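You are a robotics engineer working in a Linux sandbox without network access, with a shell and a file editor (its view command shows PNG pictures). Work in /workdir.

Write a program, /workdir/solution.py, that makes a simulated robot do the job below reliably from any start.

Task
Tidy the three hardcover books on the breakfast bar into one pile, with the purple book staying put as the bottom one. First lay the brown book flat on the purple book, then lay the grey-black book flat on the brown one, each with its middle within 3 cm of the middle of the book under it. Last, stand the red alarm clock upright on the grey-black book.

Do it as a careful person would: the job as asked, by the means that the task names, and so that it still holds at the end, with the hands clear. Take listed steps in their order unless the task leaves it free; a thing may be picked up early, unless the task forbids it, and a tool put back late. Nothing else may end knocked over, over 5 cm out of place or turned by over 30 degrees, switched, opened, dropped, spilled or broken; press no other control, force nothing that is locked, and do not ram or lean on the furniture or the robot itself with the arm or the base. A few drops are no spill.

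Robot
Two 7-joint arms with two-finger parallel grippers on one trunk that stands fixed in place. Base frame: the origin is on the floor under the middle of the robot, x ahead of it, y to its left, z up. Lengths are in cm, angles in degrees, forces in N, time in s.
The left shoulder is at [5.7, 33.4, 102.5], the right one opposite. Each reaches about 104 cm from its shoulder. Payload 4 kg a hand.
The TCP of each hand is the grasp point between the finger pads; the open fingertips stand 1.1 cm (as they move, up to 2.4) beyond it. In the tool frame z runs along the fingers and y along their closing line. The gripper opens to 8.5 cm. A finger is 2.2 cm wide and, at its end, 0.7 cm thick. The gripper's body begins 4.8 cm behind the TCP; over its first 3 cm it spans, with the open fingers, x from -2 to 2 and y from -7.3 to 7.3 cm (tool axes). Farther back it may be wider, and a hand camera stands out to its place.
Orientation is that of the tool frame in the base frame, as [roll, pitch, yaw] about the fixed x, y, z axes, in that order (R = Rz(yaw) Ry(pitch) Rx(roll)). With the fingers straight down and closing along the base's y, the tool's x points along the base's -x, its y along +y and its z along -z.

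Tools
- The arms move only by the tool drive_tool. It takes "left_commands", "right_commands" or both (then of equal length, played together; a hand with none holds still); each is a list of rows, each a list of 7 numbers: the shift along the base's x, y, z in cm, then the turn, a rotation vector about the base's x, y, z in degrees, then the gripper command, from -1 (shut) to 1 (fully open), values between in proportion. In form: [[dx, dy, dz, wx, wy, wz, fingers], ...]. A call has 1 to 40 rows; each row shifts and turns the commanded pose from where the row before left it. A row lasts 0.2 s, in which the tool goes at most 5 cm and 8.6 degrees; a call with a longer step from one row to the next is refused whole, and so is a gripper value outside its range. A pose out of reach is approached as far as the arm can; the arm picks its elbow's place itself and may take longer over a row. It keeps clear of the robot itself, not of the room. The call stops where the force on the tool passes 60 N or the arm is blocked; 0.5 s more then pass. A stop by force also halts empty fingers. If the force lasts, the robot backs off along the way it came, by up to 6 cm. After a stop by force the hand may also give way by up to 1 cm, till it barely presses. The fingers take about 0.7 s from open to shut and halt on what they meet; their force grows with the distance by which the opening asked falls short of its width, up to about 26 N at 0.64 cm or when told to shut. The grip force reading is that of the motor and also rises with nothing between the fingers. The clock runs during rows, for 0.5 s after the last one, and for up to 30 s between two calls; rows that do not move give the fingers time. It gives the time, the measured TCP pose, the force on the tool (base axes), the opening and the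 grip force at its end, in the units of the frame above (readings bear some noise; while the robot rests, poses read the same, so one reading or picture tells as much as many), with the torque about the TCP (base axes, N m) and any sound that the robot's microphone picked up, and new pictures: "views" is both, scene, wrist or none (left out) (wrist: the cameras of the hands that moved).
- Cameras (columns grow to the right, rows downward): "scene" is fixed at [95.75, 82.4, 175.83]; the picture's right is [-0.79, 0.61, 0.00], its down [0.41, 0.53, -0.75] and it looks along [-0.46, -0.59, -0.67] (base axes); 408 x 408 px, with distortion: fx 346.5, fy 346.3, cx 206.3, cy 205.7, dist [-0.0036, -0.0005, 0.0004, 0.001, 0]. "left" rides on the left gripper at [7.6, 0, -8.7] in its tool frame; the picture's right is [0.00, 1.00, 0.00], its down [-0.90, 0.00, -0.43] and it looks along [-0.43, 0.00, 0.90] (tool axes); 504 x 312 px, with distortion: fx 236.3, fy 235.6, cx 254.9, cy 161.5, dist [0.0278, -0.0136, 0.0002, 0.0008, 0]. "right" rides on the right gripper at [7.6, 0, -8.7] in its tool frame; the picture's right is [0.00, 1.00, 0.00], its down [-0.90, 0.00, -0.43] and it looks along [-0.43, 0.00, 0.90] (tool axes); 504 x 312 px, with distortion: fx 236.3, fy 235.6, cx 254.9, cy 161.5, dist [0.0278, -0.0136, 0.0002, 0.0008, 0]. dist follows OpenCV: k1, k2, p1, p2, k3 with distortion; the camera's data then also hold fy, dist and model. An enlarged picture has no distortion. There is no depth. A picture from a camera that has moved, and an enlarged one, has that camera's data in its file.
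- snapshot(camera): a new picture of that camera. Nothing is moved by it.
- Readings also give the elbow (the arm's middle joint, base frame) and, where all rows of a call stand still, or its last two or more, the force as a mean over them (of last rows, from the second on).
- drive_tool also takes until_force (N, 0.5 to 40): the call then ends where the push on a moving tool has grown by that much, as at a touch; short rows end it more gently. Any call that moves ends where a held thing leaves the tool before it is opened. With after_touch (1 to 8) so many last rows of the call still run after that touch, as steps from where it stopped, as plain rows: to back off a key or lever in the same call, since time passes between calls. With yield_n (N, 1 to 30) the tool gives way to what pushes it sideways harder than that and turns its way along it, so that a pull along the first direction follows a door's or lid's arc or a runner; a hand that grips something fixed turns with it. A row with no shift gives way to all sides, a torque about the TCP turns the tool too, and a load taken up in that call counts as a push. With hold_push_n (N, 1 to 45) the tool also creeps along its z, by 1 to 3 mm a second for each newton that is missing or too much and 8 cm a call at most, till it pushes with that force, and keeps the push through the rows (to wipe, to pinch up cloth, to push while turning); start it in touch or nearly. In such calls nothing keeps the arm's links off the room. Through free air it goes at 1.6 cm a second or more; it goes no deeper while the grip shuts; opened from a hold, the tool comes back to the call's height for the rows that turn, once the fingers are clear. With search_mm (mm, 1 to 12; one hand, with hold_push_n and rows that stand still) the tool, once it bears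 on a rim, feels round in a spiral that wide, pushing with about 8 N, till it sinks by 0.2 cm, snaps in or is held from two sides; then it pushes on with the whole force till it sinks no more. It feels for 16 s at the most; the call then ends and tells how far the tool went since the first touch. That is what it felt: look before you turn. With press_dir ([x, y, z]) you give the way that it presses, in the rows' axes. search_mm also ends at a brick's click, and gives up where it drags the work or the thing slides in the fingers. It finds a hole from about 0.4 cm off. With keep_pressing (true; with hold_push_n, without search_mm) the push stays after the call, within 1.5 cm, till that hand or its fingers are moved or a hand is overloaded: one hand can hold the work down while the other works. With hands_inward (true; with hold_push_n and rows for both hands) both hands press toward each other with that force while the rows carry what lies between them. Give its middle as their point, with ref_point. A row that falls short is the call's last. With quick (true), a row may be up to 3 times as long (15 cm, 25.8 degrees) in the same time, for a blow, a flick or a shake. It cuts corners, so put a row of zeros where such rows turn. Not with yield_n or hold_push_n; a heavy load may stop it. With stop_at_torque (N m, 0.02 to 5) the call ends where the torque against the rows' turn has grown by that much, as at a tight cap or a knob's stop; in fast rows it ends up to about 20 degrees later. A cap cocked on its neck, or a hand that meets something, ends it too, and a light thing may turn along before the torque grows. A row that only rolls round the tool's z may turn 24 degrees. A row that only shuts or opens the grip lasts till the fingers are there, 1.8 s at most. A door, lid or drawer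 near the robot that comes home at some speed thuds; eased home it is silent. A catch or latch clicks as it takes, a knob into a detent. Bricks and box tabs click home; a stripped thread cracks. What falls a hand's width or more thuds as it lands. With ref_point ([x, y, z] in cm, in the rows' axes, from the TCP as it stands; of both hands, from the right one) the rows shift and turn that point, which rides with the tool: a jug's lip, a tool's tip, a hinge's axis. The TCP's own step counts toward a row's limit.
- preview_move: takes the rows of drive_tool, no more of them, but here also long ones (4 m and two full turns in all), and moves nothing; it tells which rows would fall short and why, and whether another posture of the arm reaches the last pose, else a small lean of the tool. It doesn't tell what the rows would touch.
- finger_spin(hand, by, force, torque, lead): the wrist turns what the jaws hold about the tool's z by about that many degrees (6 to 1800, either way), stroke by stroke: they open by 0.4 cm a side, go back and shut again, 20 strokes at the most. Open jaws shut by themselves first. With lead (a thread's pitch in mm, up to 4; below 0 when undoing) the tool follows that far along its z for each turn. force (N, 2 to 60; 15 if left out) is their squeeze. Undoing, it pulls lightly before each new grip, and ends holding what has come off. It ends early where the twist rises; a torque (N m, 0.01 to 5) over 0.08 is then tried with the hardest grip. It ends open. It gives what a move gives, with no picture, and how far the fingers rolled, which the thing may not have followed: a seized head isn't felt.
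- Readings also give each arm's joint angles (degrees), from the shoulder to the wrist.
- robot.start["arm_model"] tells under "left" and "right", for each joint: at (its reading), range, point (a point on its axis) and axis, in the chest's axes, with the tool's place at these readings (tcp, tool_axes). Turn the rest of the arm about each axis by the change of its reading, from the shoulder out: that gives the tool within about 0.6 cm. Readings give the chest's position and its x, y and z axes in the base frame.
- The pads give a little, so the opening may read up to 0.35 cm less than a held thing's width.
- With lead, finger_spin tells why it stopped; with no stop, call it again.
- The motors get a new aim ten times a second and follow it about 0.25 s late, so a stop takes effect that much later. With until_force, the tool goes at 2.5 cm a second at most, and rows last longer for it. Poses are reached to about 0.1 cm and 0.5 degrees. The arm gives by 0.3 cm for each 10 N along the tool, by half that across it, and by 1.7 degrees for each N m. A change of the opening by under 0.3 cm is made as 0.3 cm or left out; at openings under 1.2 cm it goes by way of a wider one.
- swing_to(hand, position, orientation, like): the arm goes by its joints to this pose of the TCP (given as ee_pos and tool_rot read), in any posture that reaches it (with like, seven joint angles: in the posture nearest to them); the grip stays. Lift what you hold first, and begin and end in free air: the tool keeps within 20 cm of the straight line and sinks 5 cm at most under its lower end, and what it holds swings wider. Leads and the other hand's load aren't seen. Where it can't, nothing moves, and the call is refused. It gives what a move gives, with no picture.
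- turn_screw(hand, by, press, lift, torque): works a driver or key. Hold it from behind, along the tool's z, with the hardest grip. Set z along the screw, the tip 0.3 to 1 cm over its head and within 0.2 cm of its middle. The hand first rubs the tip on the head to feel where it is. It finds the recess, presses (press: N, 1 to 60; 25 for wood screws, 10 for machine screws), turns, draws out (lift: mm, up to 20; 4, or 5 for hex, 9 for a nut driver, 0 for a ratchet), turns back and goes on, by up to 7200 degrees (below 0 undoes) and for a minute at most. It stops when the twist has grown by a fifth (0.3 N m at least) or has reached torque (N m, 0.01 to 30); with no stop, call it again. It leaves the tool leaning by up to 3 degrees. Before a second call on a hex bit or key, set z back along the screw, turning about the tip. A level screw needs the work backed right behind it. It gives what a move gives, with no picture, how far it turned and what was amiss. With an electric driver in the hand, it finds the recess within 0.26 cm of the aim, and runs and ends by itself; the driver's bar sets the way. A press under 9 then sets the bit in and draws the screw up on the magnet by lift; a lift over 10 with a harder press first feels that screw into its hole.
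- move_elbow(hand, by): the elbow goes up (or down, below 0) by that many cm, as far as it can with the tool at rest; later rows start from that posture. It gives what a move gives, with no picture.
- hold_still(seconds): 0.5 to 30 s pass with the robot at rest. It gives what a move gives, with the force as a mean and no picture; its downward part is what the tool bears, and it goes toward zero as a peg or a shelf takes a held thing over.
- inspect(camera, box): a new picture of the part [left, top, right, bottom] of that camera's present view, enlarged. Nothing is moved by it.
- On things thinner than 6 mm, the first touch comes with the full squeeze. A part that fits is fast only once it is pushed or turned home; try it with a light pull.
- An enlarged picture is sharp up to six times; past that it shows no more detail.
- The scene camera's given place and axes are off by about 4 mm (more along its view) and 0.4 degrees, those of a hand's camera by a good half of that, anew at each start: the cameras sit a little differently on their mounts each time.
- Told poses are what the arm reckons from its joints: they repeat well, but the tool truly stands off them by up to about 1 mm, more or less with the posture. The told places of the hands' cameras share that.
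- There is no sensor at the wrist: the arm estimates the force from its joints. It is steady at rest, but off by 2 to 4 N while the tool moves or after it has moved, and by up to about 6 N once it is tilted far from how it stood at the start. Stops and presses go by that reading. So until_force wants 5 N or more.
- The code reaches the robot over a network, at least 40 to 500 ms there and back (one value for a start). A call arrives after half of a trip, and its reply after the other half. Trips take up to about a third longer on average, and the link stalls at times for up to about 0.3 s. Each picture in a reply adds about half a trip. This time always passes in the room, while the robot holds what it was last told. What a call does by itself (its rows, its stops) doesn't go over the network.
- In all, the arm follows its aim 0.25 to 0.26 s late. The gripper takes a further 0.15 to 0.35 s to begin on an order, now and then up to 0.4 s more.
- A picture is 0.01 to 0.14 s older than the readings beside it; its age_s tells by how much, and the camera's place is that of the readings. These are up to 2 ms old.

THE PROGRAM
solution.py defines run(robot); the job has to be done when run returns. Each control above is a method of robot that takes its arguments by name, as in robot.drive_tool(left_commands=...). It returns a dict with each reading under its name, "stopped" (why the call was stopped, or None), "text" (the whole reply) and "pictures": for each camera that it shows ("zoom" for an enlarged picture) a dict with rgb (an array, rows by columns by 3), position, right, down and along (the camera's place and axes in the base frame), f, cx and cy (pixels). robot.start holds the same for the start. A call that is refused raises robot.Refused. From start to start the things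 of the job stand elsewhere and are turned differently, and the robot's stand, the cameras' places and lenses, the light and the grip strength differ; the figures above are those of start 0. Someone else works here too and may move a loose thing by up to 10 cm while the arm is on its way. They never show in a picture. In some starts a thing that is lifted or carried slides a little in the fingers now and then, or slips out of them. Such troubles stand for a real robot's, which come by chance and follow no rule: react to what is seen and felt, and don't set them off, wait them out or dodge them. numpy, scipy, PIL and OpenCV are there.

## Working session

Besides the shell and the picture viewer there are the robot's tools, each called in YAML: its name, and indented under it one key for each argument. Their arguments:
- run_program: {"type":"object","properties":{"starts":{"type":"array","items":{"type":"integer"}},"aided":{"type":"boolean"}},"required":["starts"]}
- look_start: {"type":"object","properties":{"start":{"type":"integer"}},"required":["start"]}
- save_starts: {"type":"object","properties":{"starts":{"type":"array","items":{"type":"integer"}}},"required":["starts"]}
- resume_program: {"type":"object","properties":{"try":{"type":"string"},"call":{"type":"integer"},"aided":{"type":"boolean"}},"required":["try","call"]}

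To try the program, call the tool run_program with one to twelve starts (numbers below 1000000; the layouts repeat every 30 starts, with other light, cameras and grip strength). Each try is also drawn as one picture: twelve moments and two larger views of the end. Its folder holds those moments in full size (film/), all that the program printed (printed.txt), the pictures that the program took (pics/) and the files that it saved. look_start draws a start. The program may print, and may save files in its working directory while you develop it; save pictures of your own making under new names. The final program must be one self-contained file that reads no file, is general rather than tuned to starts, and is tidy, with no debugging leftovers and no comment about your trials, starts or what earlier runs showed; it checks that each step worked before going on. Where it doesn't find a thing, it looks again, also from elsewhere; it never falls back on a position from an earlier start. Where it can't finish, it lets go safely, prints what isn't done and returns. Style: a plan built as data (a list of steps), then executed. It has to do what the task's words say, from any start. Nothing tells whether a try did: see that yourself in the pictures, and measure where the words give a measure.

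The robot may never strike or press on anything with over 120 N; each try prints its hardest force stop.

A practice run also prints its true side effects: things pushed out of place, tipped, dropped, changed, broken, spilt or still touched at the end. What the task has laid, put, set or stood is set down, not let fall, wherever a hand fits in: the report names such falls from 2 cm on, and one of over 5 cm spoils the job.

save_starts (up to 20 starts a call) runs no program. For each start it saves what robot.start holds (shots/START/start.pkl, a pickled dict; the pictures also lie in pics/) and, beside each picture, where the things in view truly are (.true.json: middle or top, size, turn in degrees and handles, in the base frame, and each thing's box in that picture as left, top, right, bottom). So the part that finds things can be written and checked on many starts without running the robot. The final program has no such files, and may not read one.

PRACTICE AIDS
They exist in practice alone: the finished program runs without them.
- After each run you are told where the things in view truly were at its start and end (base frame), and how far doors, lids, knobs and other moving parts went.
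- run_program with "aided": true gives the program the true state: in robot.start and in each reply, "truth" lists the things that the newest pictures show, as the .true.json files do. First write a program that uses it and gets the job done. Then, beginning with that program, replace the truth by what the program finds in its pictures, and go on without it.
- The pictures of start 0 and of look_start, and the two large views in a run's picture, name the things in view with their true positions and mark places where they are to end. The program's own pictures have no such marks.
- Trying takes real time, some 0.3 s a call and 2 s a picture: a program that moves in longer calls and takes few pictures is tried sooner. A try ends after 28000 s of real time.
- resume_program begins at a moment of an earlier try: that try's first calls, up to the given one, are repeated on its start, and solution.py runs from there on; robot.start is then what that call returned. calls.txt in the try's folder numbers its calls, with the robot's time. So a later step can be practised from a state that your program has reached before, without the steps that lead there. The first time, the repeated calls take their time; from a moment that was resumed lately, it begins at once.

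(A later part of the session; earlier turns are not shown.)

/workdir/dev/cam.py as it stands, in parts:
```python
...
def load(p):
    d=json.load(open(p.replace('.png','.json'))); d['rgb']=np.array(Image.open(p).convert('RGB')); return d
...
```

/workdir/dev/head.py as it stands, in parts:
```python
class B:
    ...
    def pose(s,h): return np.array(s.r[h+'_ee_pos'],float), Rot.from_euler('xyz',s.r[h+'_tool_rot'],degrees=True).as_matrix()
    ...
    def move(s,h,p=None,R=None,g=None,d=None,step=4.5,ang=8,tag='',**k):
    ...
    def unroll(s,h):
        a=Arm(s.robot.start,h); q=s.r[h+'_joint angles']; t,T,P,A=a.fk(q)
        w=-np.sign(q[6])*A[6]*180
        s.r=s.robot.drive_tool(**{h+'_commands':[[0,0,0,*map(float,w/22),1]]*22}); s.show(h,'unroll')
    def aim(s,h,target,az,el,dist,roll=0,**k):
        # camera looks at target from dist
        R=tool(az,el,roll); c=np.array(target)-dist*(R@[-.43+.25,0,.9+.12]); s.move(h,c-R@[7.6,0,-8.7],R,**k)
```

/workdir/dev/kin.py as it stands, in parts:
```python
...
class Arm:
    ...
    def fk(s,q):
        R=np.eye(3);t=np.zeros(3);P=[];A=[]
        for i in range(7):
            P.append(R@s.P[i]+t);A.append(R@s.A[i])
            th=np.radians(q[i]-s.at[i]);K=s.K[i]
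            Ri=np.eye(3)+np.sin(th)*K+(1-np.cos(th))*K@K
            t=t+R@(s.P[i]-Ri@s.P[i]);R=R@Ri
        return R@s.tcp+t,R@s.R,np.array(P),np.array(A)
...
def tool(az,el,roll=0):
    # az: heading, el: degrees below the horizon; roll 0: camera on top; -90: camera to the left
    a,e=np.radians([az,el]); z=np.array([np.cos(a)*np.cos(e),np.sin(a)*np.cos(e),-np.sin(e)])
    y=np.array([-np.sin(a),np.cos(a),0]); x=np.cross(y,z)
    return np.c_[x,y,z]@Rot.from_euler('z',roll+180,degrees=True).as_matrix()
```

View /tmp/a.png

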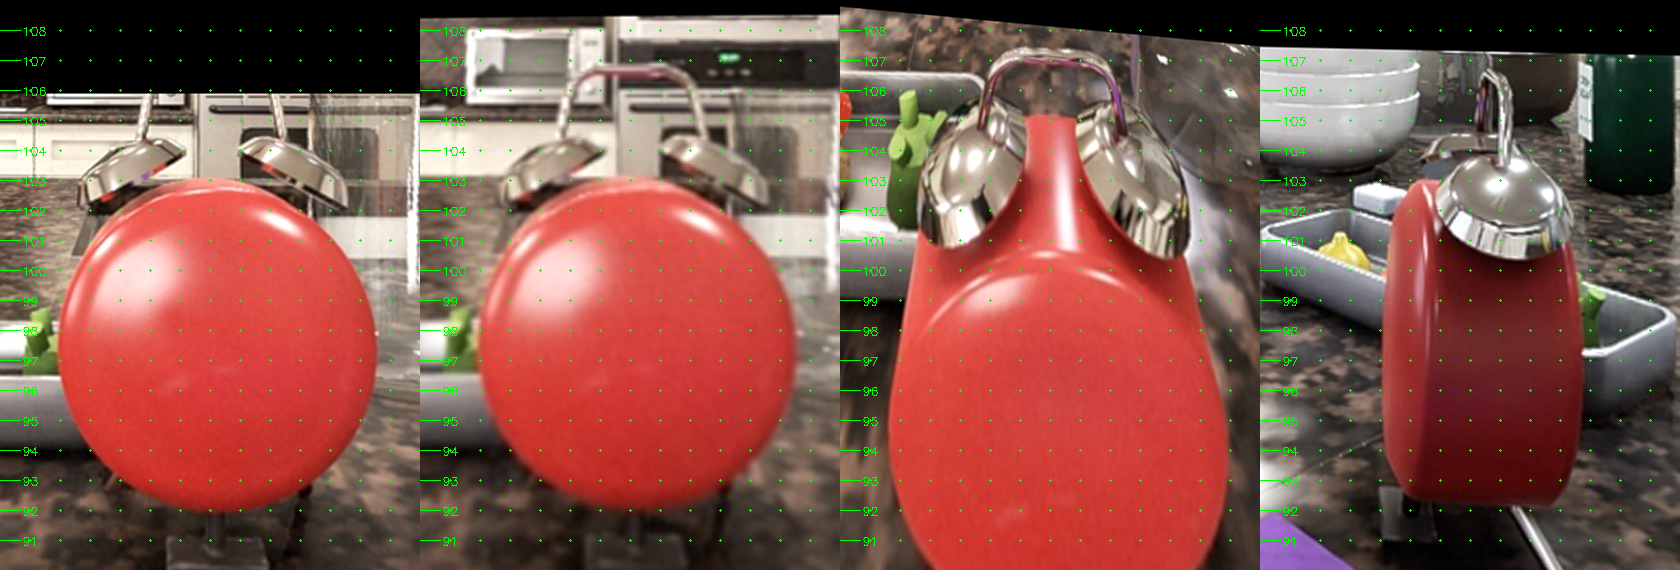

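```bash
cd /workdir; cat > dev/e1.py <<'E'
def run(robot):
    b=B(robot); b.show=lambda *a:None
    b.unroll('right');h='right'
    b.move(h,[56,-20,124],tool(0,60))
    def ck():
        t=[t for t in robot.snapshot(camera='scene')['truth'] if t['name']=='alarm clock'][0]
        return np.array(t['centre']),t['yaw'],t['tilt'],t['foot_top_z']
    for kind,e,rho,dl in[('b',85,4.5,0),('b',70,3.5,0),('b',55,3,0),('b',55,2,15),('b',40,2,-15),('b',40,1.2,0),('h',60,0.3,0),('h',45,0.5,35),('h',45,0.5,-60)]:
        c,yaw,ti,ft=ck(); az=(yaw+90)%180-90+dl
        R=tool(az,e); ctr=np.array([c[0],c[1],98.0 if kind=='b' else 106.3])
        b.move(h,ctr-R[:,2]*16,R,g=1)
        c,yaw,ti,ft=ck();ctr[:2]=c[:2]
        b.move(h,ctr-R[:,2]*12,R,g=1)
        b.move(h,ctr-R[:,2]*rho,R,step=1.,until_force=8); s=b.r['stopped'];print(kind,e,rho,dl,'before',c,yaw,ti,'at',b.pose(h)[0]-(ctr-R[:,2]*rho),s and s[:30],ck())
        b.move(h,g=-1);f0=b.r['right_ft_force'];print('    grip',b.r['right_finger_gap'],b.r['right_finger_force'],ck())
        b.move(h,d=[0,0,4],step=1);b.move(h,d=[3,0,0],step=1);b.move(h,d=[-3,0,0],step=1);print('    lift',b.r['right_finger_gap'],b.r['right_finger_force'],f0,b.r['right_ft_force'],ck())
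        b.move(h,d=[0,0,-4.2],step=0.5,until_force=5);print('    down',b.pose(h)[0]-(ctr-R[:,2]*rho),ck())
        b.move(h,g=1);b.move(h,ctr-R[:,2]*16,step=2);print('    open',ck())
        if ck()[2]>20:break
E
cat dev/kin.py dev/head.py dev/e1.py > solution.py
```

```text
(no output)
```

run_program:
  starts: [5]
  aided: true

```text
start 5: the program ran to its end; ended at 227 s after 164 calls; force stops 0; side effects: none; picture: runs/009_start5/film.png
truly, at the start (base frame, cm): book middle [61.8, 34.5, 93.2], turned -46.0 degrees; book middle [61.5, 7.6, 93.0], turned 0.0 degrees; book middle [61.0, -22.0, 93.1], turned 0.0 degrees; alarm clock middle [75.9, -10.4, 99.1], turned 165.0 degrees
truly, at the end (base frame, cm): book middle [61.8, 34.5, 93.2], turned -46.0 degrees; book middle [61.5, 7.6, 93.0], turned 0.0 degrees; book middle [61.0, -22.0, 93.1], turned 0.0 degrees; alarm clock middle [77.6, -8.5, 99.1], turned 144.0 degrees; sponge middle [88.0, -12.0, 93.1]; measuring jug middle [94.0, 2.7, 98.5], turned -90.0 degrees; broccoli stalk middle [89.0, 22.0, 93.9], turned -90.0 degrees; apple core middle [89.0, 27.4, 94.4], turned -90.0 degrees
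truly, parts that move: kitchen scale tare button slides from 0 (shut) to 2 (open) mm: -0 at the start, -0 to -0 on the way, -0 at the end
open (array([76.1, -8.7, 99.1]), -180.0, 4, [91.3, 107.0])
b 40 2 -15 before [76.1 -8.7 99.1] -180.0 4 at [-0.02011578  0.01346622 -0.00557522] None (array([76.1, -8.7, 99.1]), -180.0, 4, [91.3, 107.0])
    grip 5.29 43.0 (array([76.6, -8.5, 99.1]), 168.0, 4, [91.3, 107.0])
    lift 5.29 42.6 [2.3, -2.9, 4.9] [2.1, -1.9, -2.6] (array([ 76.6,  -8.6, 103. ]), 168.0, 3, [95.1, 110.8])
    down [-0.04011578 -0.00653378  0.19442478] (array([76.6, -8.6, 99.1]), 168.0, 3, [91.3, 107.0])
    open (array([76.6, -8.5, 99.1]), 168.0, 4, [91.3, 107.0])
b 40 1.2 0 before [76.6 -8.5 99.1] 168.0 4 at [-0.13083456  0.10887649  0.32865487] None (array([76.9, -8.6, 99.1]), 168.0, 4, [91.3, 107.0])
    grip 5.12 43.7 (array([77.2, -8.5, 99.2]), 169.0, 0, [91.5, 106.9])
    lift 5.12 42.5 [1.0, -2.1, 6.7] [2.2, -0.9, -1.8] (array([ 77.2,  -8.5, 102.2]), 168.0, 2, [94.3, 110.0])
    down [-0.07083456 -0.04112351  0.97865487] (array([77.2, -8.5, 99.2]), 168.0, 2, [91.4, 107.1])
    open (array([77.1, -8. , 99.1]), 169.0, 4, [91.3, 107.0])
h 60 0.3 0 before [77.1 -8.  99.1] 169.0 4 at [ 0.03724408  0.01137865 -0.32980762] None (array([77.1, -8. , 99.1]), 169.0, 4, [91.3, 107.0])
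    grip 0.32 39.7 (array([77. , -8.3, 99.2]), 169.0, 2, [91.4, 106.9])
    lift 0.32 39.8 [1.1, -1.7, 0.7] [1.0, -1.8, -2.2] (array([ 77.2,  -8.2, 103.1]), 169.0, 1, [95.4, 110.9])
    down [ 0.03724408  0.04137865 -0.23980762] (array([77.1, -8.3, 99.2]), 169.0, 1, [91.4, 106.9])
    open (array([77.2, -8. , 99.1]), 169.0, 4, [91.3, 107.0])
h 45 0.5 35 before [77.2 -8.  99.1] 169.0 4 at [-0.05701291 -0.02619688  0.03644661] None (array([77.2, -8. , 99.1]), 169.0, 4, [91.3, 107.0])
    grip 0.36 39.3 (array([77.5, -8.6, 99.1]), -156.0, 4, [91.3, 107.0])
    lift 0.36 39.7 [2.4, -2.0, 1.5] [1.5, -1.4, -2.3] (array([ 77.5,  -8.5, 103. ]), -156.0, 3, [95.2, 110.9])
    down [-0.08701291 -0.05619688  0.12644661] (array([77.5, -8.5, 99.1]), -156.0, 4, [91.3, 107.0])
    open (array([77.5, -8.5, 99.1]), -156.0, 4, [91.3, 107.0])
h 45 0.5 -60 before [77.5 -8.5 99.1] -156.0 4 at [ 0.0460307   0.04218653 -0.04355339] None (array([77.5, -8.5, 99.1]), -156.0, 4, [91.3, 107.0])
    grip 0.41 40.1 (array([76.8, -8.7, 99.1]), 145.0, 3, [91.3, 107.0])
    lift 0.36 41.3 [1.6, -3.7, 3.5] [3.4, -2.2, -1.5] (array([ 76.8,  -8.7, 102.4]), 144.0, 5, [94.3, 110.5])
    down [-0.7939693   0.10218653  0.76644661] (array([76.7, -8.6, 99.3]), 144.0, 5, [91.2, 107.4])
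    open (array([77.6, -8.5, 99.1]), 144.0, 4, [91.3, 107.0])
```

```bash
cd /workdir; cat runs/009_start5/printed.txt | sed 's/array//g' | cut -c1-220
```

```text
b 85 4.5 0 before [ 75.9 -10.4  99.1] 165.0 4 at [-6.12116308 -2.73150905 11.48712386] None (([ 75.9, -10.4,  99.1]), 165.0, 4, [91.3, 107.0])
    grip 0.0 32.8 (([ 75.9, -10.4,  99.1]), 165.0, 4, [91.3, 107.0])
    lift 0.0 32.2 [0.6, -1.2, 0.7] [1.2, -1.5, -0.3] (([ 75.9, -10.4,  99.1]), 165.0, 4, [91.3, 107.0])
    down [-9.01116308 -2.78150905  7.45712386] (([ 75.9, -10.4,  99.1]), 165.0, 4, [91.3, 107.0])
    open (([ 75.9, -10.4,  99.1]), 165.0, 4, [91.3, 107.0])
b 70 3.5 0 before [ 75.9 -10.4  99.1] 165.0 4 at [0.04628131 0.07017536 0.30107583] None (([ 76. , -10.3,  99.1]), 165.0, 4, [91.2, 107.0])
    grip 5.29 43.2 (([ 76. , -10.3,  99.1]), 164.0, 4, [91.3, 107.0])
    lift 5.29 42.9 [-0.7, -1.9, 4.4] [0.6, -1.7, -2.0] (([ 76. , -10.3, 102.7]), 164.0, 4, [94.8, 110.6])
    down [ 0.05628131 -0.00982464  0.31107583] (([ 76. , -10.3,  99.1]), 164.0, 3, [91.3, 107.0])
    open (([ 76. , -10.3,  99.1]), 164.0, 4, [91.3, 107.0])
b 55 3 0 before [ 76.  -10.3  99.1] 164.0 4 at [-0.00592883 -0.08429728  0.09254387] None (([ 76. , -10.3,  99.1]), 164.0, 4, [91.3, 107.0])
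    grip 5.17 43.8 (([ 76. , -10.2,  99.2]), 164.0, 2, [91.4, 106.9])
    lift 5.12 41.3 [2.1, -2.0, 2.6] [1.7, -1.7, -0.6] (([ 76.1, -10.2, 102.7]), 164.0, 2, [94.8, 110.6])
    down [-0.03592883 -0.04429728  0.59254387] (([ 76.1, -10.2,  99.2]), 164.0, 2, [91.4, 107.1])
    open (([75.9, -9.6, 99.1]), 165.0, 4, [91.3, 107.0])
b 55 2 15 before [75.9 -9.6 99.1] 165.0 4 at [ 0.08715287  0.02       -0.07830409] None (([75.9, -9.6, 99.1]), 165.0, 4, [91.3, 107.0])
    grip 5.36 40.6 (([76.4, -9.7, 99.2]), 177.0, 2, [91.3, 107.1])
    lift 5.17 42.8 [0.6, -3.7, 6.2] [2.1, -1.4, -2.8] (([ 76.4,  -9.4, 102.6]), 179.0, 3, [94.7, 110.6])
    down [0.10715287 0.08       0.51169591] (([76.5, -9.4, 99.3]), 179.0, 2, [91.4, 107.2])
    open (([76.1, -8.7, 99.1]), -180.0, 4, [91.3, 107.0])
b 40 2 -15 before [76.1 -8.7 99.1] -180.0 4 at [-0.02011578  0.01346622 -0.00557522] None (([76.1, -8.7, 99.1]), -180.0, 4, [91.3, 107.0])
    grip 5.29 43.0 (([76.6, -8.5, 99.1]), 168.0, 4, [91.3, 107.0])
    lift 5.29 42.6 [2.3, -2.9, 4.9] [2.1, -1.9, -2.6] (([ 76.6,  -8.6, 103. ]), 168.0, 3, [95.1, 110.8])
    down [-0.04011578 -0.00653378  0.19442478] (([76.6, -8.6, 99.1]), 168.0, 3, [91.3, 107.0])
    open (([76.6, -8.5, 99.1]), 168.0, 4, [91.3, 107.0])
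b 40 1.2 0 before [76.6 -8.5 99.1] 168.0 4 at [-0.13083456  0.10887649  0.32865487] None (([76.9, -8.6, 99.1]), 168.0, 4, [91.3, 107.0])
    grip 5.12 43.7 (([77.2, -8.5, 99.2]), 169.0, 0, [91.5, 106.9])
    lift 5.12 42.5 [1.0, -2.1, 6.7] [2.2, -0.9, -1.8] (([ 77.2,  -8.5, 102.2]), 168.0, 2, [94.3, 110.0])
    down [-0.07083456 -0.04112351  0.97865487] (([77.2, -8.5, 99.2]), 168.0, 2, [91.4, 107.1])
    open (([77.1, -8. , 99.1]), 169.0, 4, [91.3, 107.0])
h 60 0.3 0 before [77.1 -8.  99.1] 169.0 4 at [ 0.03724408  0.01137865 -0.32980762] None (([77.1, -8. , 99.1]), 169.0, 4, [91.3, 107.0])
    grip 0.32 39.7 (([77. , -8.3, 99.2]), 169.0, 2, [91.4, 106.9])
    lift 0.32 39.8 [1.1, -1.7, 0.7] [1.0, -1.8, -2.2] (([ 77.2,  -8.2, 103.1]), 169.0, 1, [95.4, 110.9])
    down [ 0.03724408  0.04137865 -0.23980762] (([77.1, -8.3, 99.2]), 169.0, 1, [91.4, 106.9])
    open (([77.2, -8. , 99.1]), 169.0, 4, [91.3, 107.0])
h 45 0.5 35 before [77.2 -8.  99.1] 169.0 4 at [-0.05701291 -0.02619688  0.03644661] None (([77.2, -8. , 99.1]), 169.0, 4, [91.3, 107.0])
    grip 0.36 39.3 (([77.5, -8.6, 99.1]), -156.0, 4, [91.3, 107.0])
    lift 0.36 39.7 [2.4, -2.0, 1.5] [1.5, -1.4, -2.3] (([ 77.5,  -8.5, 103. ]), -156.0, 3, [95.2, 110.9])
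    down [-0.08701291 -0.05619688  0.12644661] (([77.5, -8.5, 99.1]), -156.0, 4, [91.3, 107.0])
    open (([77.5, -8.5, 99.1]), -156.0, 4, [91.3, 107.0])
h 45 0.5 -60 before [77.5 -8.5 99.1] -156.0 4 at [ 0.0460307   0.04218653 -0.04355339] None (([77.5, -8.5, 99.1]), -156.0, 4, [91.3, 107.0])
    grip 0.41 40.1 (([76.8, -8.7, 99.1]), 145.0, 3, [91.3, 107.0])
    lift 0.36 41.3 [1.6, -3.7, 3.5] [3.4, -2.2, -1.5] (([ 76.8,  -8.7, 102.4]), 144.0, 5, [94.3, 110.5])
    down [-0.7939693   0.10218653  0.76644661] (([76.7, -8.6, 99.3]), 144.0, 5, [91.2, 107.4])
    open (([77.6, -8.5, 99.1]), 144.0, 4, [91.3, 107.0])
```

```bash
cd /workdir; cat > dev/e1.py <<'E'
import json
def run(robot):
    b=B(robot); b.show=lambda *a:None
    cmd={}
    for h in('left','right'):
        a=Arm(robot.start,h); q=b.r[h+'_joint angles']; t,T,P,A=a.fk(q)
        w=-np.sign(q[6])*T[:,2]*np.sign(A[6]@T[:,2])*180
        cmd[h+'_commands']=[[0,0,0,*map(float,w/10),1]]*10
    b.r=robot.drive_tool(**cmd); print(b.r['text'])
    b.move('left',[54,22,126],tool(0,52));b.move('right',[54,-22,126],tool(0,52))
    out=[]
    for c in('left','right','scene'):
        r=robot.snapshot(camera=c); out.append((c,r['pictures'][c],r['truth']))
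    T=[t for t in out[-1][2] if t['name']=='book']; e=np.mean([t['centre'][0] for t in T])-5; y=np.mean([t['centre'][1] for t in T])
    b.move('left',[e-3,y+20,124],tool(0,60));b.move('right',[e-3,y-20,124],tool(0,60))
    for c in('left','right'):
        r=robot.snapshot(camera=c); out.append((c,r['pictures'][c],r['truth']))
    ck=[t for t in out[2][2] if t['name']=='alarm clock'][0]['centre']
    h='left' if ck[1]>0 else 'right'; o='right' if h=='left' else 'left'
    b.move(o,[40,45 if o=='left' else -45,124])
    b.aim(h,ck,-15 if h=='left' else 15,50,28)
    r=robot.snapshot(camera=h); out.append((h,r['pictures'][h],r['truth']))
    pickle.dump(out,open('survey.pkl','wb'))
E
cat dev/kin.py dev/head.py dev/e1.py > solution.py
```

```text
(no output)
```

run_program:
  starts: [0,1,2,3,4,5,6,7,8,9]
  aided: true

```text
start 0: the program ran to its end; ended at 18 s after 13 calls; force stops 0; side effects: none; picture: runs/010_start0/film.png
truly, at the start (base frame, cm): book middle [71.8, 34.5, 93.2], turned -46.0 degrees; book middle [71.5, 7.6, 93.0], turned 0.0 degrees; book middle [71.0, -22.0, 93.1], turned 0.0 degrees; alarm clock middle [87.0, 17.7, 99.1], turned 49.0 degrees
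truly, at the end (base frame, cm): book middle [71.8, 34.5, 93.2], turned -46.0 degrees; book middle [71.5, 7.6, 93.0], turned 0.0 degrees; book middle [71.0, -22.0, 93.1], turned 0.0 degrees; alarm clock middle [87.0, 17.7, 99.1], turned 49.0 degrees; broccoli stalk middle [99.0, 22.0, 93.9], turned -90.0 degrees; apple core middle [99.0, 27.4, 94.4], turned -90.0 degrees; scrap dish middle [99.0, 30.0, 93.0], turned -90.0 degrees; carrot top middle [99.0, 32.6, 93.6], turned -90.0 degrees; lemon end middle [99.0, 37.8, 93.1], turned -90.0 degrees; measuring jug middle [104.0, 2.7, 98.5], turned -90.0 degrees
time: 3.8
left_ee_pos: [28.81, 59.52, 114.72]
left_tool_rot: [179.8, 0.0, 0.1]
left_ft_force: [-0.7, 0.7, 0.4]
left_torque: [-0.08, 0.01, 0.13]
left_finger_gap: 8.53
left_finger_force: 0.1
left_joint angles: [-107.7, 20.1, -83.1, 81.2, 19.9, 96.0, 27.1]
left_elbow: [0.71, 45.89, 142.2]
right_ee_pos: [34.77, -14.18, 118.86]
right_tool_rot: [-179.9, 0.5, -0.2]
right_ft_force: [-2.5, -0.3, -1.4]
right_torque: [0.25, -0.56, 0.02]
right_finger_gap: 8.53
right_finger_force: 0.2
right_joint angles: [50.3, 4.6, 20.1, 75.7, -2.0, 100.3, -30.8]
right_elbow: [8.8, -30.59, 144.4]
left joints allow a turn about the tool's z of: [180.0, -220.0]
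right joints allow a turn about the tool's z of: [140.0, -200.0]
chest position: [0.0, 0.0, 102.47]
chest axes: [[1.0, 0.0, 0.0], [0.0, 1.0, 0.0], [0.0, 0.0, 1.0]]

start 1: the program ran to its end; ended at 17 s after 13 calls; force stops 0; side effects: none; picture: runs/010_start1/film.png
truly, at the start (base frame, cm): book middle [66.8, 29.5, 93.2], turned -46.0 degrees; book middle [66.5, 2.6, 93.0], turned 0.0 degrees; book middle [66.0, -27.0, 93.1], turned 0.0 degrees; alarm clock middle [85.5, 11.0, 99.1], turned 89.0 degrees
truly, at the end (base frame, cm): book middle [66.8, 29.5, 93.2], turned -46.0 degrees; book middle [66.5, 2.6, 93.0], turned 0.0 degrees; book middle [66.0, -27.0, 93.1], turned 0.0 degrees; alarm clock middle [85.5, 11.0, 99.1], turned 89.0 degrees; broccoli stalk middle [94.0, 17.0, 93.9], turned -90.0 degrees; apple core middle [94.0, 22.4, 94.4], turned -90.0 degrees; scrap dish middle [94.0, 25.0, 93.0], turned -90.0 degrees; carrot top middle [94.0, 27.6, 93.6], turned -90.0 degrees; lemon end middle [94.0, 32.8, 93.1], turned -90.0 degrees; measuring jug middle [99.0, -2.3, 98.5], turned -90.0 degrees; sponge middle [93.0, -17.0, 93.1]; dishwasher tablet middle [106.5, 32.0, 92.3], turned -70.0 degrees
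time: 3.8
left_ee_pos: [30.42, 58.06, 118.69]
left_tool_rot: [-180.0, 0.3, 0.1]
left_ft_force: [-0.8, -1.5, -1.3]
left_torque: [0.24, -0.06, 0.1]
left_finger_gap: 8.51
left_finger_force: 0.0
left_joint angles: [-73.6, 7.5, -33.3, 73.9, 4.4, 100.0, 41.2]
left_elbow: [6.81, 38.11, 144.21]
right_ee_pos: [35.77, -11.67, 120.07]
right_tool_rot: [-179.9, 0.0, -0.1]
right_ft_force: [-0.8, 1.0, 1.1]
right_torque: [-0.02, -0.13, -0.01]
right_finger_gap: 8.51
right_finger_force: 0.0
right_joint angles: [72.2, 9.1, 46.7, 70.5, -6.9, 103.1, -27.5]
right_elbow: [8.9, -26.4, 143.89]
left joints allow a turn about the tool's z of: [140.0, -220.0]
right joints allow a turn about the tool's z of: [180.0, -210.0]
chest position: [-0.01, 0.0, 102.48]
chest axes: [[1.0, 0.0, 0.0], [0.0, 1.0, 0.0], [0.0, 0.0, 1.0]]

start 2: the program ran to its end; ended at 16 s after 13 calls; force stops 0; side effects: none; picture: runs/010_start2/film.png
truly, at the start (base frame, cm): book middle [66.8, 29.5, 93.2], turned -46.0 degrees; book middle [66.5, 2.6, 93.0], turned 0.0 degrees; book middle [66.0, -27.0, 93.1], turned 0.0 degrees; alarm clock middle [84.2, -4.7, 99.1], turned 5.0 degrees
truly, at the end (base frame, cm): book middle [66.8, 29.5, 93.2], turned -46.0 degrees; book middle [66.5, 2.6, 93.0], turned 0.0 degrees; book middle [66.0, -27.0, 93.1], turned 0.0 degrees; alarm clock middle [84.2, -4.7, 99.1], turned 5.0 degrees; sponge middle [93.0, -17.0, 93.1]; measuring jug middle [99.0, -2.3, 98.5], turned -90.0 degrees; broccoli stalk middle [94.0, 17.0, 93.9], turned -90.0 degrees; kitchen scale tare button middle [91.4, -40.5, 93.4], slid to -0.0 (shut 0.0, open 0.2); apple core middle [94.0, 22.4, 94.4], turned -90.0 degrees; kitchen scale middle [100.0, -35.0, 92.4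], turned -90.0 degrees
truly, parts that move: kitchen scale tare button slides from 0 (shut) to 2 (open) mm: -0 at the start, -0 to -0 on the way, -0 at the end
time: 3.8
left_ee_pos: [31.06, 57.25, 114.7]
left_tool_rot: [-179.9, 0.0, -0.1]
left_ft_force: [0.0, -0.1, -1.8]
left_torque: [0.06, 0.02, 0.01]
left_finger_gap: 8.52
left_finger_force: 0.2
left_joint angles: [-103.3, 22.8, -88.3, 81.5, 23.1, 97.1, 18.3]
left_elbow: [1.21, 48.01, 141.48]
right_ee_pos: [33.35, -17.49, 120.32]
right_tool_rot: [-180.0, 0.0, -0.2]
right_ft_force: [0.7, -1.1, 0.5]
right_torque: [0.2, 0.25, -0.06]
right_finger_gap: 8.52
right_finger_force: 0.0
right_joint angles: [31.1, 0.9, 1.8, 76.7, 0.0, 102.3, -29.5]
right_elbow: [6.9, -33.11, 144.58]
left joints allow a turn about the tool's z of: [180.0, -210.0]
right joints allow a turn about the tool's z of: [140.0, -200.0]
chest position: [-0.01, 0.02, 102.5]
chest axes: [[1.0, 0.0, 0.0], [0.0, 1.0, -0.0001], [0.0, 0.0001, 1.0]]

start 3: the program ran to its end; ended at 19 s after 13 calls; force stops 0; side effects: none; picture: runs/010_start3/film.png
truly, at the start (base frame, cm): book middle [66.8, 34.5, 93.2], turned -46.0 degrees; book middle [66.5, 7.6, 93.0], turned 0.0 degrees; book middle [66.0, -22.0, 93.1], turned 0.0 degrees; alarm clock middle [84.2, 12.9, 99.1], turned 61.0 degrees
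truly, at the end (base frame, cm): book middle [66.8, 34.5, 93.2], turned -46.0 degrees; book middle [66.5, 7.6, 93.0], turned 0.0 degrees; book middle [66.0, -22.0, 93.1], turned 0.0 degrees; alarm clock middle [84.2, 12.9, 99.1], turned 61.0 degrees; broccoli stalk middle [94.0, 22.0, 93.9], turned -90.0 degrees; apple core middle [94.0, 27.4, 94.4], turned -90.0 degrees; scrap dish middle [94.0, 30.0, 93.0], turned -90.0 degrees; carrot top middle [94.0, 32.6, 93.6], turned -90.0 degrees; measuring jug middle [99.0, 2.7, 98.5], turned -90.0 degrees; lemon end middle [94.0, 37.8, 93.1], turned -90.0 degrees; sponge middle [93.0, -12.0, 93.1]
time: 3.5
left_ee_pos: [28.55, 59.64, 114.7]
left_tool_rot: [-179.8, -0.4, -0.1]
left_ft_force: [-0.2, -0.4, -1.9]
left_torque: [0.11, -0.09, 0.05]
left_finger_gap: 8.51
left_finger_force: 0.0
left_joint angles: [-109.4, 25.0, -91.8, 81.8, 25.3, 97.8, 21.4]
left_elbow: [-0.89, 48.81, 140.9]
right_ee_pos: [36.23, -10.0, 114.71]
right_tool_rot: [179.9, 0.0, 0.0]
right_ft_force: [-0.4, -0.2, 1.1]
right_torque: [-0.1, -0.02, 0.06]
right_finger_gap: 8.51
right_finger_force: 0.1
right_joint angles: [92.9, 18.2, 79.5, 79.6, -17.9, 96.6, -16.1]
right_elbow: [6.4, -19.19, 142.31]
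left joints allow a turn about the tool's z of: [180.0, -220.0]
right joints allow a turn about the tool's z of: [190.0, -200.0]
chest position: [0.01, 0.0, 102.47]
chest axes: [[1.0, 0.0, -0.0001], [0.0, 1.0, 0.0001], [0.0001, -0.0001, 1.0]]

start 4: the program ran to its end; ended at 14 s after 13 calls; force stops 0; side effects: none; picture: runs/010_start4/film.png
truly, at the start (base frame, cm): book middle [61.8, 24.5, 93.2], turned -46.0 degrees; book middle [61.5, -2.4, 93.0], turned 0.0 degrees; book middle [61.0, -32.0, 93.1], turned 0.0 degrees; alarm clock middle [76.4, 6.3, 99.1], turned -126.0 degrees
truly, at the end (base frame, cm): book middle [61.8, 24.5, 93.2], turned -46.0 degrees; book middle [61.5, -2.4, 93.0], turned 0.0 degrees; book middle [61.0, -32.0, 93.1], turned 0.0 degrees; alarm clock middle [76.4, 6.3, 99.1], turned -126.0 degrees; broccoli stalk middle [89.0, 12.0, 93.9], turned -90.0 degrees; apple core middle [89.0, 17.4, 94.4], turned -90.0 degrees; scrap dish middle [89.0, 20.0, 93.0], turned -90.0 degrees; carrot top middle [89.0, 22.6, 93.6], turned -90.0 degrees; lemon end middle [89.0, 27.8, 93.1], turned -90.0 degrees; measuring jug middle [94.0, -7.3, 98.5], turned -90.0 degrees
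time: 3.8
left_ee_pos: [32.22, 56.23, 118.84]
left_tool_rot: [-179.8, 0.2, -0.3]
left_ft_force: [-0.1, 0.9, -0.6]
left_torque: [0.07, 0.0, -0.23]
left_finger_gap: 8.53
left_finger_force: 0.1
left_joint angles: [-92.5, 14.2, -68.6, 73.0, 13.7, 101.5, 27.5]
left_elbow: [4.6, 42.71, 143.4]
right_ee_pos: [35.06, -13.6, 117.41]
right_tool_rot: [-179.9, -0.3, -0.4]
right_ft_force: [0.3, -1.3, 0.4]
right_torque: [0.2, 0.02, 0.03]
right_finger_gap: 8.53
right_finger_force: 0.1
right_joint angles: [54.3, 4.5, 23.2, 78.6, -1.7, 96.9, -31.7]
right_elbow: [8.6, -30.41, 144.39]
left joints allow a turn about the tool's z of: [180.0, -210.0]
right joints allow a turn about the tool's z of: [140.0, -210.0]
chest position: [0.0, -0.0, 102.48]
chest axes: [[1.0, 0.0, 0.0], [0.0, 1.0, 0.0], [0.0, 0.0, 1.0]]

start 5: the program ran to its end; ended at 16 s after 13 calls; force stops 0; side effects: none; picture: runs/010_start5/film.png
truly, at the start (base frame, cm): book middle [61.8, 34.5, 93.2], turned -46.0 degrees; book middle [61.5, 7.6, 93.0], turned 0.0 degrees; book middle [61.0, -22.0, 93.1], turned 0.0 degrees; alarm clock middle [75.9, -10.4, 99.1], turned 165.0 degrees
truly, at the end (base frame, cm): book middle [61.8, 34.5, 93.2], turned -46.0 degrees; book middle [61.5, 7.6, 93.0], turned 0.0 degrees; book middle [61.0, -22.0, 93.1], turned 0.0 degrees; alarm clock middle [75.9, -10.4, 99.1], turned 165.0 degrees; sponge middle [88.0, -12.0, 93.1]; kitchen scale tare button middle [86.4, -35.5, 93.4], slid to -0.0 (shut 0.0, open 0.2); measuring jug middle [94.0, 2.7, 98.5], turned -90.0 degrees; kitchen scale middle [95.0, -30.0, 92.4], turned -90.0 degrees
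truly, parts that move: kitchen scale tare button slides from 0 (shut) to 2 (open) mm: -0 at the start, -0 to -0 on the way, -0 at the end
time: 3.8
left_ee_pos: [35.05, 13.64, 122.7]
left_tool_rot: [179.8, 0.3, 0.0]
left_ft_force: [0.9, 0.0, -2.5]
left_torque: [-0.08, 0.12, 0.07]
left_finger_gap: 8.52
left_finger_force: 0.1
left_joint angles: [53.3, 6.6, 24.5, 66.6, -3.2, 107.5, -30.0]
left_elbow: [9.5, 29.29, 144.19]
right_ee_pos: [43.3, -15.45, 114.77]
right_tool_rot: [-179.9, 0.0, -0.4]
right_ft_force: [0.5, -1.1, -0.7]
right_torque: [0.33, -0.08, -0.08]
right_finger_gap: 8.52
right_finger_force: 0.0
right_joint angles: [65.2, 18.2, 59.6, 73.7, -15.9, 96.5, -9.3]
right_elbow: [12.5, -20.9, 142.32]
left joints allow a turn about the tool's z of: [210.0, -150.0]
right joints allow a turn about the tool's z of: [190.0, -190.0]
chest position: [0.01, 0.0, 102.49]
chest axes: [[1.0, 0.0, 0.0], [0.0, 1.0, 0.0], [0.0, 0.0, 1.0]]

start 6: the program ran to its end; ended at 20 s after 13 calls; force stops 0; side effects: none; picture: runs/010_start6/film.png
truly, at the start (base frame, cm): book middle [66.8, 34.5, 93.2], turned -46.0 degrees; book middle [66.5, 7.6, 93.0], turned 0.0 degrees; book middle [66.0, -22.0, 93.1], turned 0.0 degrees; alarm clock middle [81.6, 20.0, 99.1], turned 158.0 degrees
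truly, at the end (base frame, cm): book middle [66.8, 34.5, 93.2], turned -46.0 degrees; book middle [66.5, 7.6, 93.0], turned 0.0 degrees; book middle [66.0, -22.0, 93.1], turned 0.0 degrees; alarm clock middle [81.6, 20.0, 99.1], turned 158.0 degrees; apple core middle [94.0, 27.4, 94.4], turned -90.0 degrees; broccoli stalk middle [94.0, 22.0, 93.9], turned -90.0 degrees; scrap dish middle [94.0, 30.0, 93.0], turned -90.0 degrees; carrot top middle [94.0, 32.6, 93.6], turned -90.0 degrees; lemon end middle [94.0, 37.8, 93.1], turned -90.0 degrees; measuring jug middle [99.0, 2.7, 98.5], turned -90.0 degrees
time: 3.8
left_ee_pos: [28.25, 60.04, 114.72]
left_tool_rot: [179.9, 0.0, -0.2]
left_ft_force: [0.8, 0.0, -0.5]
left_torque: [-0.04, 0.14, -0.1]
left_finger_gap: 8.51
left_finger_force: 0.0
left_joint angles: [-109.1, 23.5, -88.4, 81.1, 23.6, 97.6, 24.3]
left_elbow: [-0.41, 47.91, 141.29]
right_ee_pos: [36.32, -9.76, 114.68]
right_tool_rot: [-179.8, -0.1, -0.2]
right_ft_force: [0.8, 1.7, 0.2]
right_torque: [-0.02, 0.03, 0.1]
right_finger_gap: 8.51
right_finger_force: 0.0
right_joint angles: [92.9, 18.7, 80.1, 79.6, -18.7, 96.6, -15.9]
right_elbow: [6.3, -18.89, 142.1]
left joints allow a turn about the tool's z of: [180.0, -220.0]
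right joints allow a turn about the tool's z of: [190.0, -200.0]
chest position: [-0.01, 0.0, 102.49]
chest axes: [[1.0, 0.0, 0.0], [0.0, 1.0, 0.0], [0.0, 0.0, 1.0]]

start 7: the program ran to its end; ended at 15 s after 13 calls; force stops 0; side effects: none; picture: runs/010_start7/film.png
truly, at the start (base frame, cm): book middle [61.8, 29.5, 93.2], turned -46.0 degrees; book middle [61.5, 2.6, 93.0], turned 0.0 degrees; book middle [61.0, -27.0, 93.1], turned 0.0 degrees; alarm clock middle [77.6, 23.9, 99.1], turned 26.0 degrees
truly, at the end (base frame, cm): book middle [61.8, 29.5, 93.2], turned -46.0 degrees; book middle [61.5, 2.6, 93.0], turned 0.0 degrees; book middle [61.0, -27.0, 93.1], turned 0.0 degrees; alarm clock middle [77.6, 23.9, 99.1], turned 26.0 degrees; apple core middle [89.0, 22.4, 94.4], turned -90.0 degrees; carrot top middle [89.0, 27.6, 93.6], turned -90.0 degrees; scrap dish middle [89.0, 25.0, 93.0], turned -90.0 degrees; lemon end middle [89.0, 32.8, 93.1], turned -90.0 degrees; broccoli stalk middle [89.0, 17.1, 93.9], turned -90.0 degrees; dishwasher tablet middle [101.5, 32.0, 92.3], turned -70.0 degrees; dishwasher tablet middle [101.5, 37.0, 92.3], turned -80.0 degrees; measuring jug middle [94.0, -2.3, 98.5], turned -90.0 degrees
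time: 3.5
left_ee_pos: [42.51, 17.5, 114.66]
left_tool_rot: [-180.0, -0.1, 0.2]
left_ft_force: [1.0, 0.8, 0.6]
left_torque: [-0.08, 0.01, -0.07]
left_finger_gap: 8.52
left_finger_force: 0.2
left_joint angles: [72.7, 19.4, 73.6, 77.0, -18.7, 96.9, -2.6]
left_elbow: [11.3, 19.4, 142.0]
right_ee_pos: [42.85, -16.32, 114.58]
right_tool_rot: [-179.9, 0.0, 0.0]
right_ft_force: [0.5, 0.0, -0.2]
right_torque: [0.0, 0.05, 0.22]
right_finger_gap: 8.52
right_finger_force: 0.1
right_joint angles: [67.8, 17.9, 63.6, 75.5, -16.2, 96.1, -7.1]
right_elbow: [11.91, -20.9, 142.4]
left joints allow a turn about the tool's z of: [190.0, -200.0]
right joints allow a turn about the tool's z of: [200.0, -190.0]
chest position: [0.0, -0.0, 102.48]
chest axes: [[1.0, 0.0, 0.0], [0.0, 1.0, 0.0], [0.0, 0.0, 1.0]]

start 8: the program ran to its end; ended at 17 s after 13 calls; force stops 0; side effects: none; picture: runs/010_start8/film.png
truly, at the start (base frame, cm): book middle [71.8, 24.5, 93.2], turned -46.0 degrees; book middle [71.5, -2.4, 93.0], turned 0.0 degrees; book middle [71.0, -32.0, 93.1], turned 0.0 degrees; alarm clock middle [90.4, -10.4, 99.1], turned -21.0 degrees
truly, at the end (base frame, cm): book middle [71.8, 24.5, 93.2], turned -46.0 degrees; book middle [71.5, -2.4, 93.0], turned 0.0 degrees; book middle [71.0, -32.0, 93.1], turned 0.0 degrees; alarm clock middle [90.4, -10.4, 99.1], turned -21.0 degrees; sponge middle [98.0, -22.0, 93.1]; measuring jug middle [104.0, -7.3, 98.5], turned -90.0 degrees; broccoli stalk middle [99.0, 12.1, 93.9], turned -90.0 degrees; kitchen scale tare button middle [96.4, -45.5, 93.4], slid to -0.0 (shut 0.0, open 0.2); apple core middle [99.0, 17.4, 94.4], turned -90.0 degrees; kitchen scale middle [105.0, -40.0, 92.4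], turned -90.0 degrees
truly, parts that move: kitchen scale tare button slides from 0 (shut) to 2 (open) mm: -0 at the start, -0 to -0 on the way, -0 at the end
time: 3.8
left_ee_pos: [32.88, 55.44, 114.74]
left_tool_rot: [-179.8, 0.1, -0.2]
left_ft_force: [0.0, 0.9, 1.5]
left_torque: [-0.22, -0.11, 0.03]
left_finger_gap: 8.53
left_finger_force: 0.0
left_joint angles: [-98.3, 24.6, -90.3, 81.2, 25.1, 98.1, 12.0]
left_elbow: [2.41, 49.59, 141.0]
right_ee_pos: [34.48, -14.97, 119.02]
right_tool_rot: [-179.9, 0.1, -0.3]
right_ft_force: [-0.5, -0.4, 0.1]
right_torque: [-0.05, -0.09, -0.05]
right_finger_gap: 8.53
right_finger_force: 0.1
right_joint angles: [38.8, 3.6, 7.6, 76.3, -0.7, 100.2, -31.6]
right_elbow: [8.49, -31.72, 144.49]
left joints allow a turn about the tool's z of: [190.0, -210.0]
right joints allow a turn about the tool's z of: [140.0, -200.0]
chest position: [-0.01, -0.01, 102.49]
chest axes: [[1.0, 0.0, 0.0], [0.0, 1.0, 0.0], [0.0, 0.0, 1.0]]

start 9: the program ran to its end; ended at 23 s after 13 calls; force stops 0; side effects: none; picture: runs/010_start9/film.png
truly, at the start (base frame, cm): book middle [71.8, 34.5, 93.2], turned -46.0 degrees; book middle [71.5, 7.6, 93.0], turned 0.0 degrees; book middle [71.0, -22.0, 93.1], turned 0.0 degrees; alarm clock middle [86.3, 1.8, 99.1], turned -31.0 degrees
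truly, at the end (base frame, cm): book middle [71.8, 34.5, 93.2], turned -46.0 degrees; book middle [71.5, 7.6, 93.0], turned 0.0 degrees; book middle [71.0, -22.0, 93.1], turned 0.0 degrees; alarm clock middle [86.3, 1.8, 99.1], turned -31.0 degrees; measuring jug middle [104.0, 2.7, 98.5], turned -90.0 degrees; broccoli stalk middle [99.0, 22.0, 93.9], turned -90.0 degrees; sponge middle [98.0, -12.0, 93.1]; apple core middle [99.0, 27.4, 94.4], turned -90.0 degrees; scrap dish middle [99.0, 30.0, 93.0], turned -90.0 degrees; carrot top middle [99.0, 32.6, 93.6], turned -90.0 degrees
time: 3.5
left_ee_pos: [29.52, 58.91, 117.68]
left_tool_rot: [180.0, 0.0, -0.2]
left_ft_force: [0.1, 0.2, -1.1]
left_torque: [0.0, 0.09, 0.09]
left_finger_gap: 8.53
left_finger_force: 0.1
left_joint angles: [-102.3, 15.9, -74.5, 75.5, 15.5, 99.8, 31.3]
left_elbow: [2.7, 43.39, 143.09]
right_ee_pos: [36.0, -11.01, 114.71]
right_tool_rot: [-180.0, 0.0, -0.3]
right_ft_force: [-1.2, -1.1, 1.9]
right_torque: [0.14, -0.1, -0.03]
right_finger_gap: 8.53
right_finger_force: 0.0
right_joint angles: [95.9, 20.2, 87.4, 81.0, -20.3, 97.6, -11.8]
right_elbow: [5.61, -17.8, 141.72]
left joints allow a turn about the tool's z of: [170.0, -220.0]
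right joints allow a turn about the tool's z of: [190.0, -200.0]
chest position: [0.0, 0.0, 102.49]
chest axes: [[1.0, 0.0, 0.0], [0.0, 1.0, 0.0], [0.0, 0.0, 1.0]]
```

```bash
cd /workdir/dev; python3 - <<'E'
import pickle,numpy as np
from PIL import Image
W=Image.new('RGB',(5*403,8*250))
for k,i in enumerate((0,2,3,4,5,6,7,9)):
    o=pickle.load(open(f'../runs/010_start{i}/survey.pkl','rb'))
    for j,m in enumerate((0,1,3,4,5)):
        W.paste(Image.fromarray(o[m][1]['rgb']).resize((403,250),Image.LANCZOS),(403*j,250*k))
W.save('/tmp/a.png')
E
```

```text
(no output)
```

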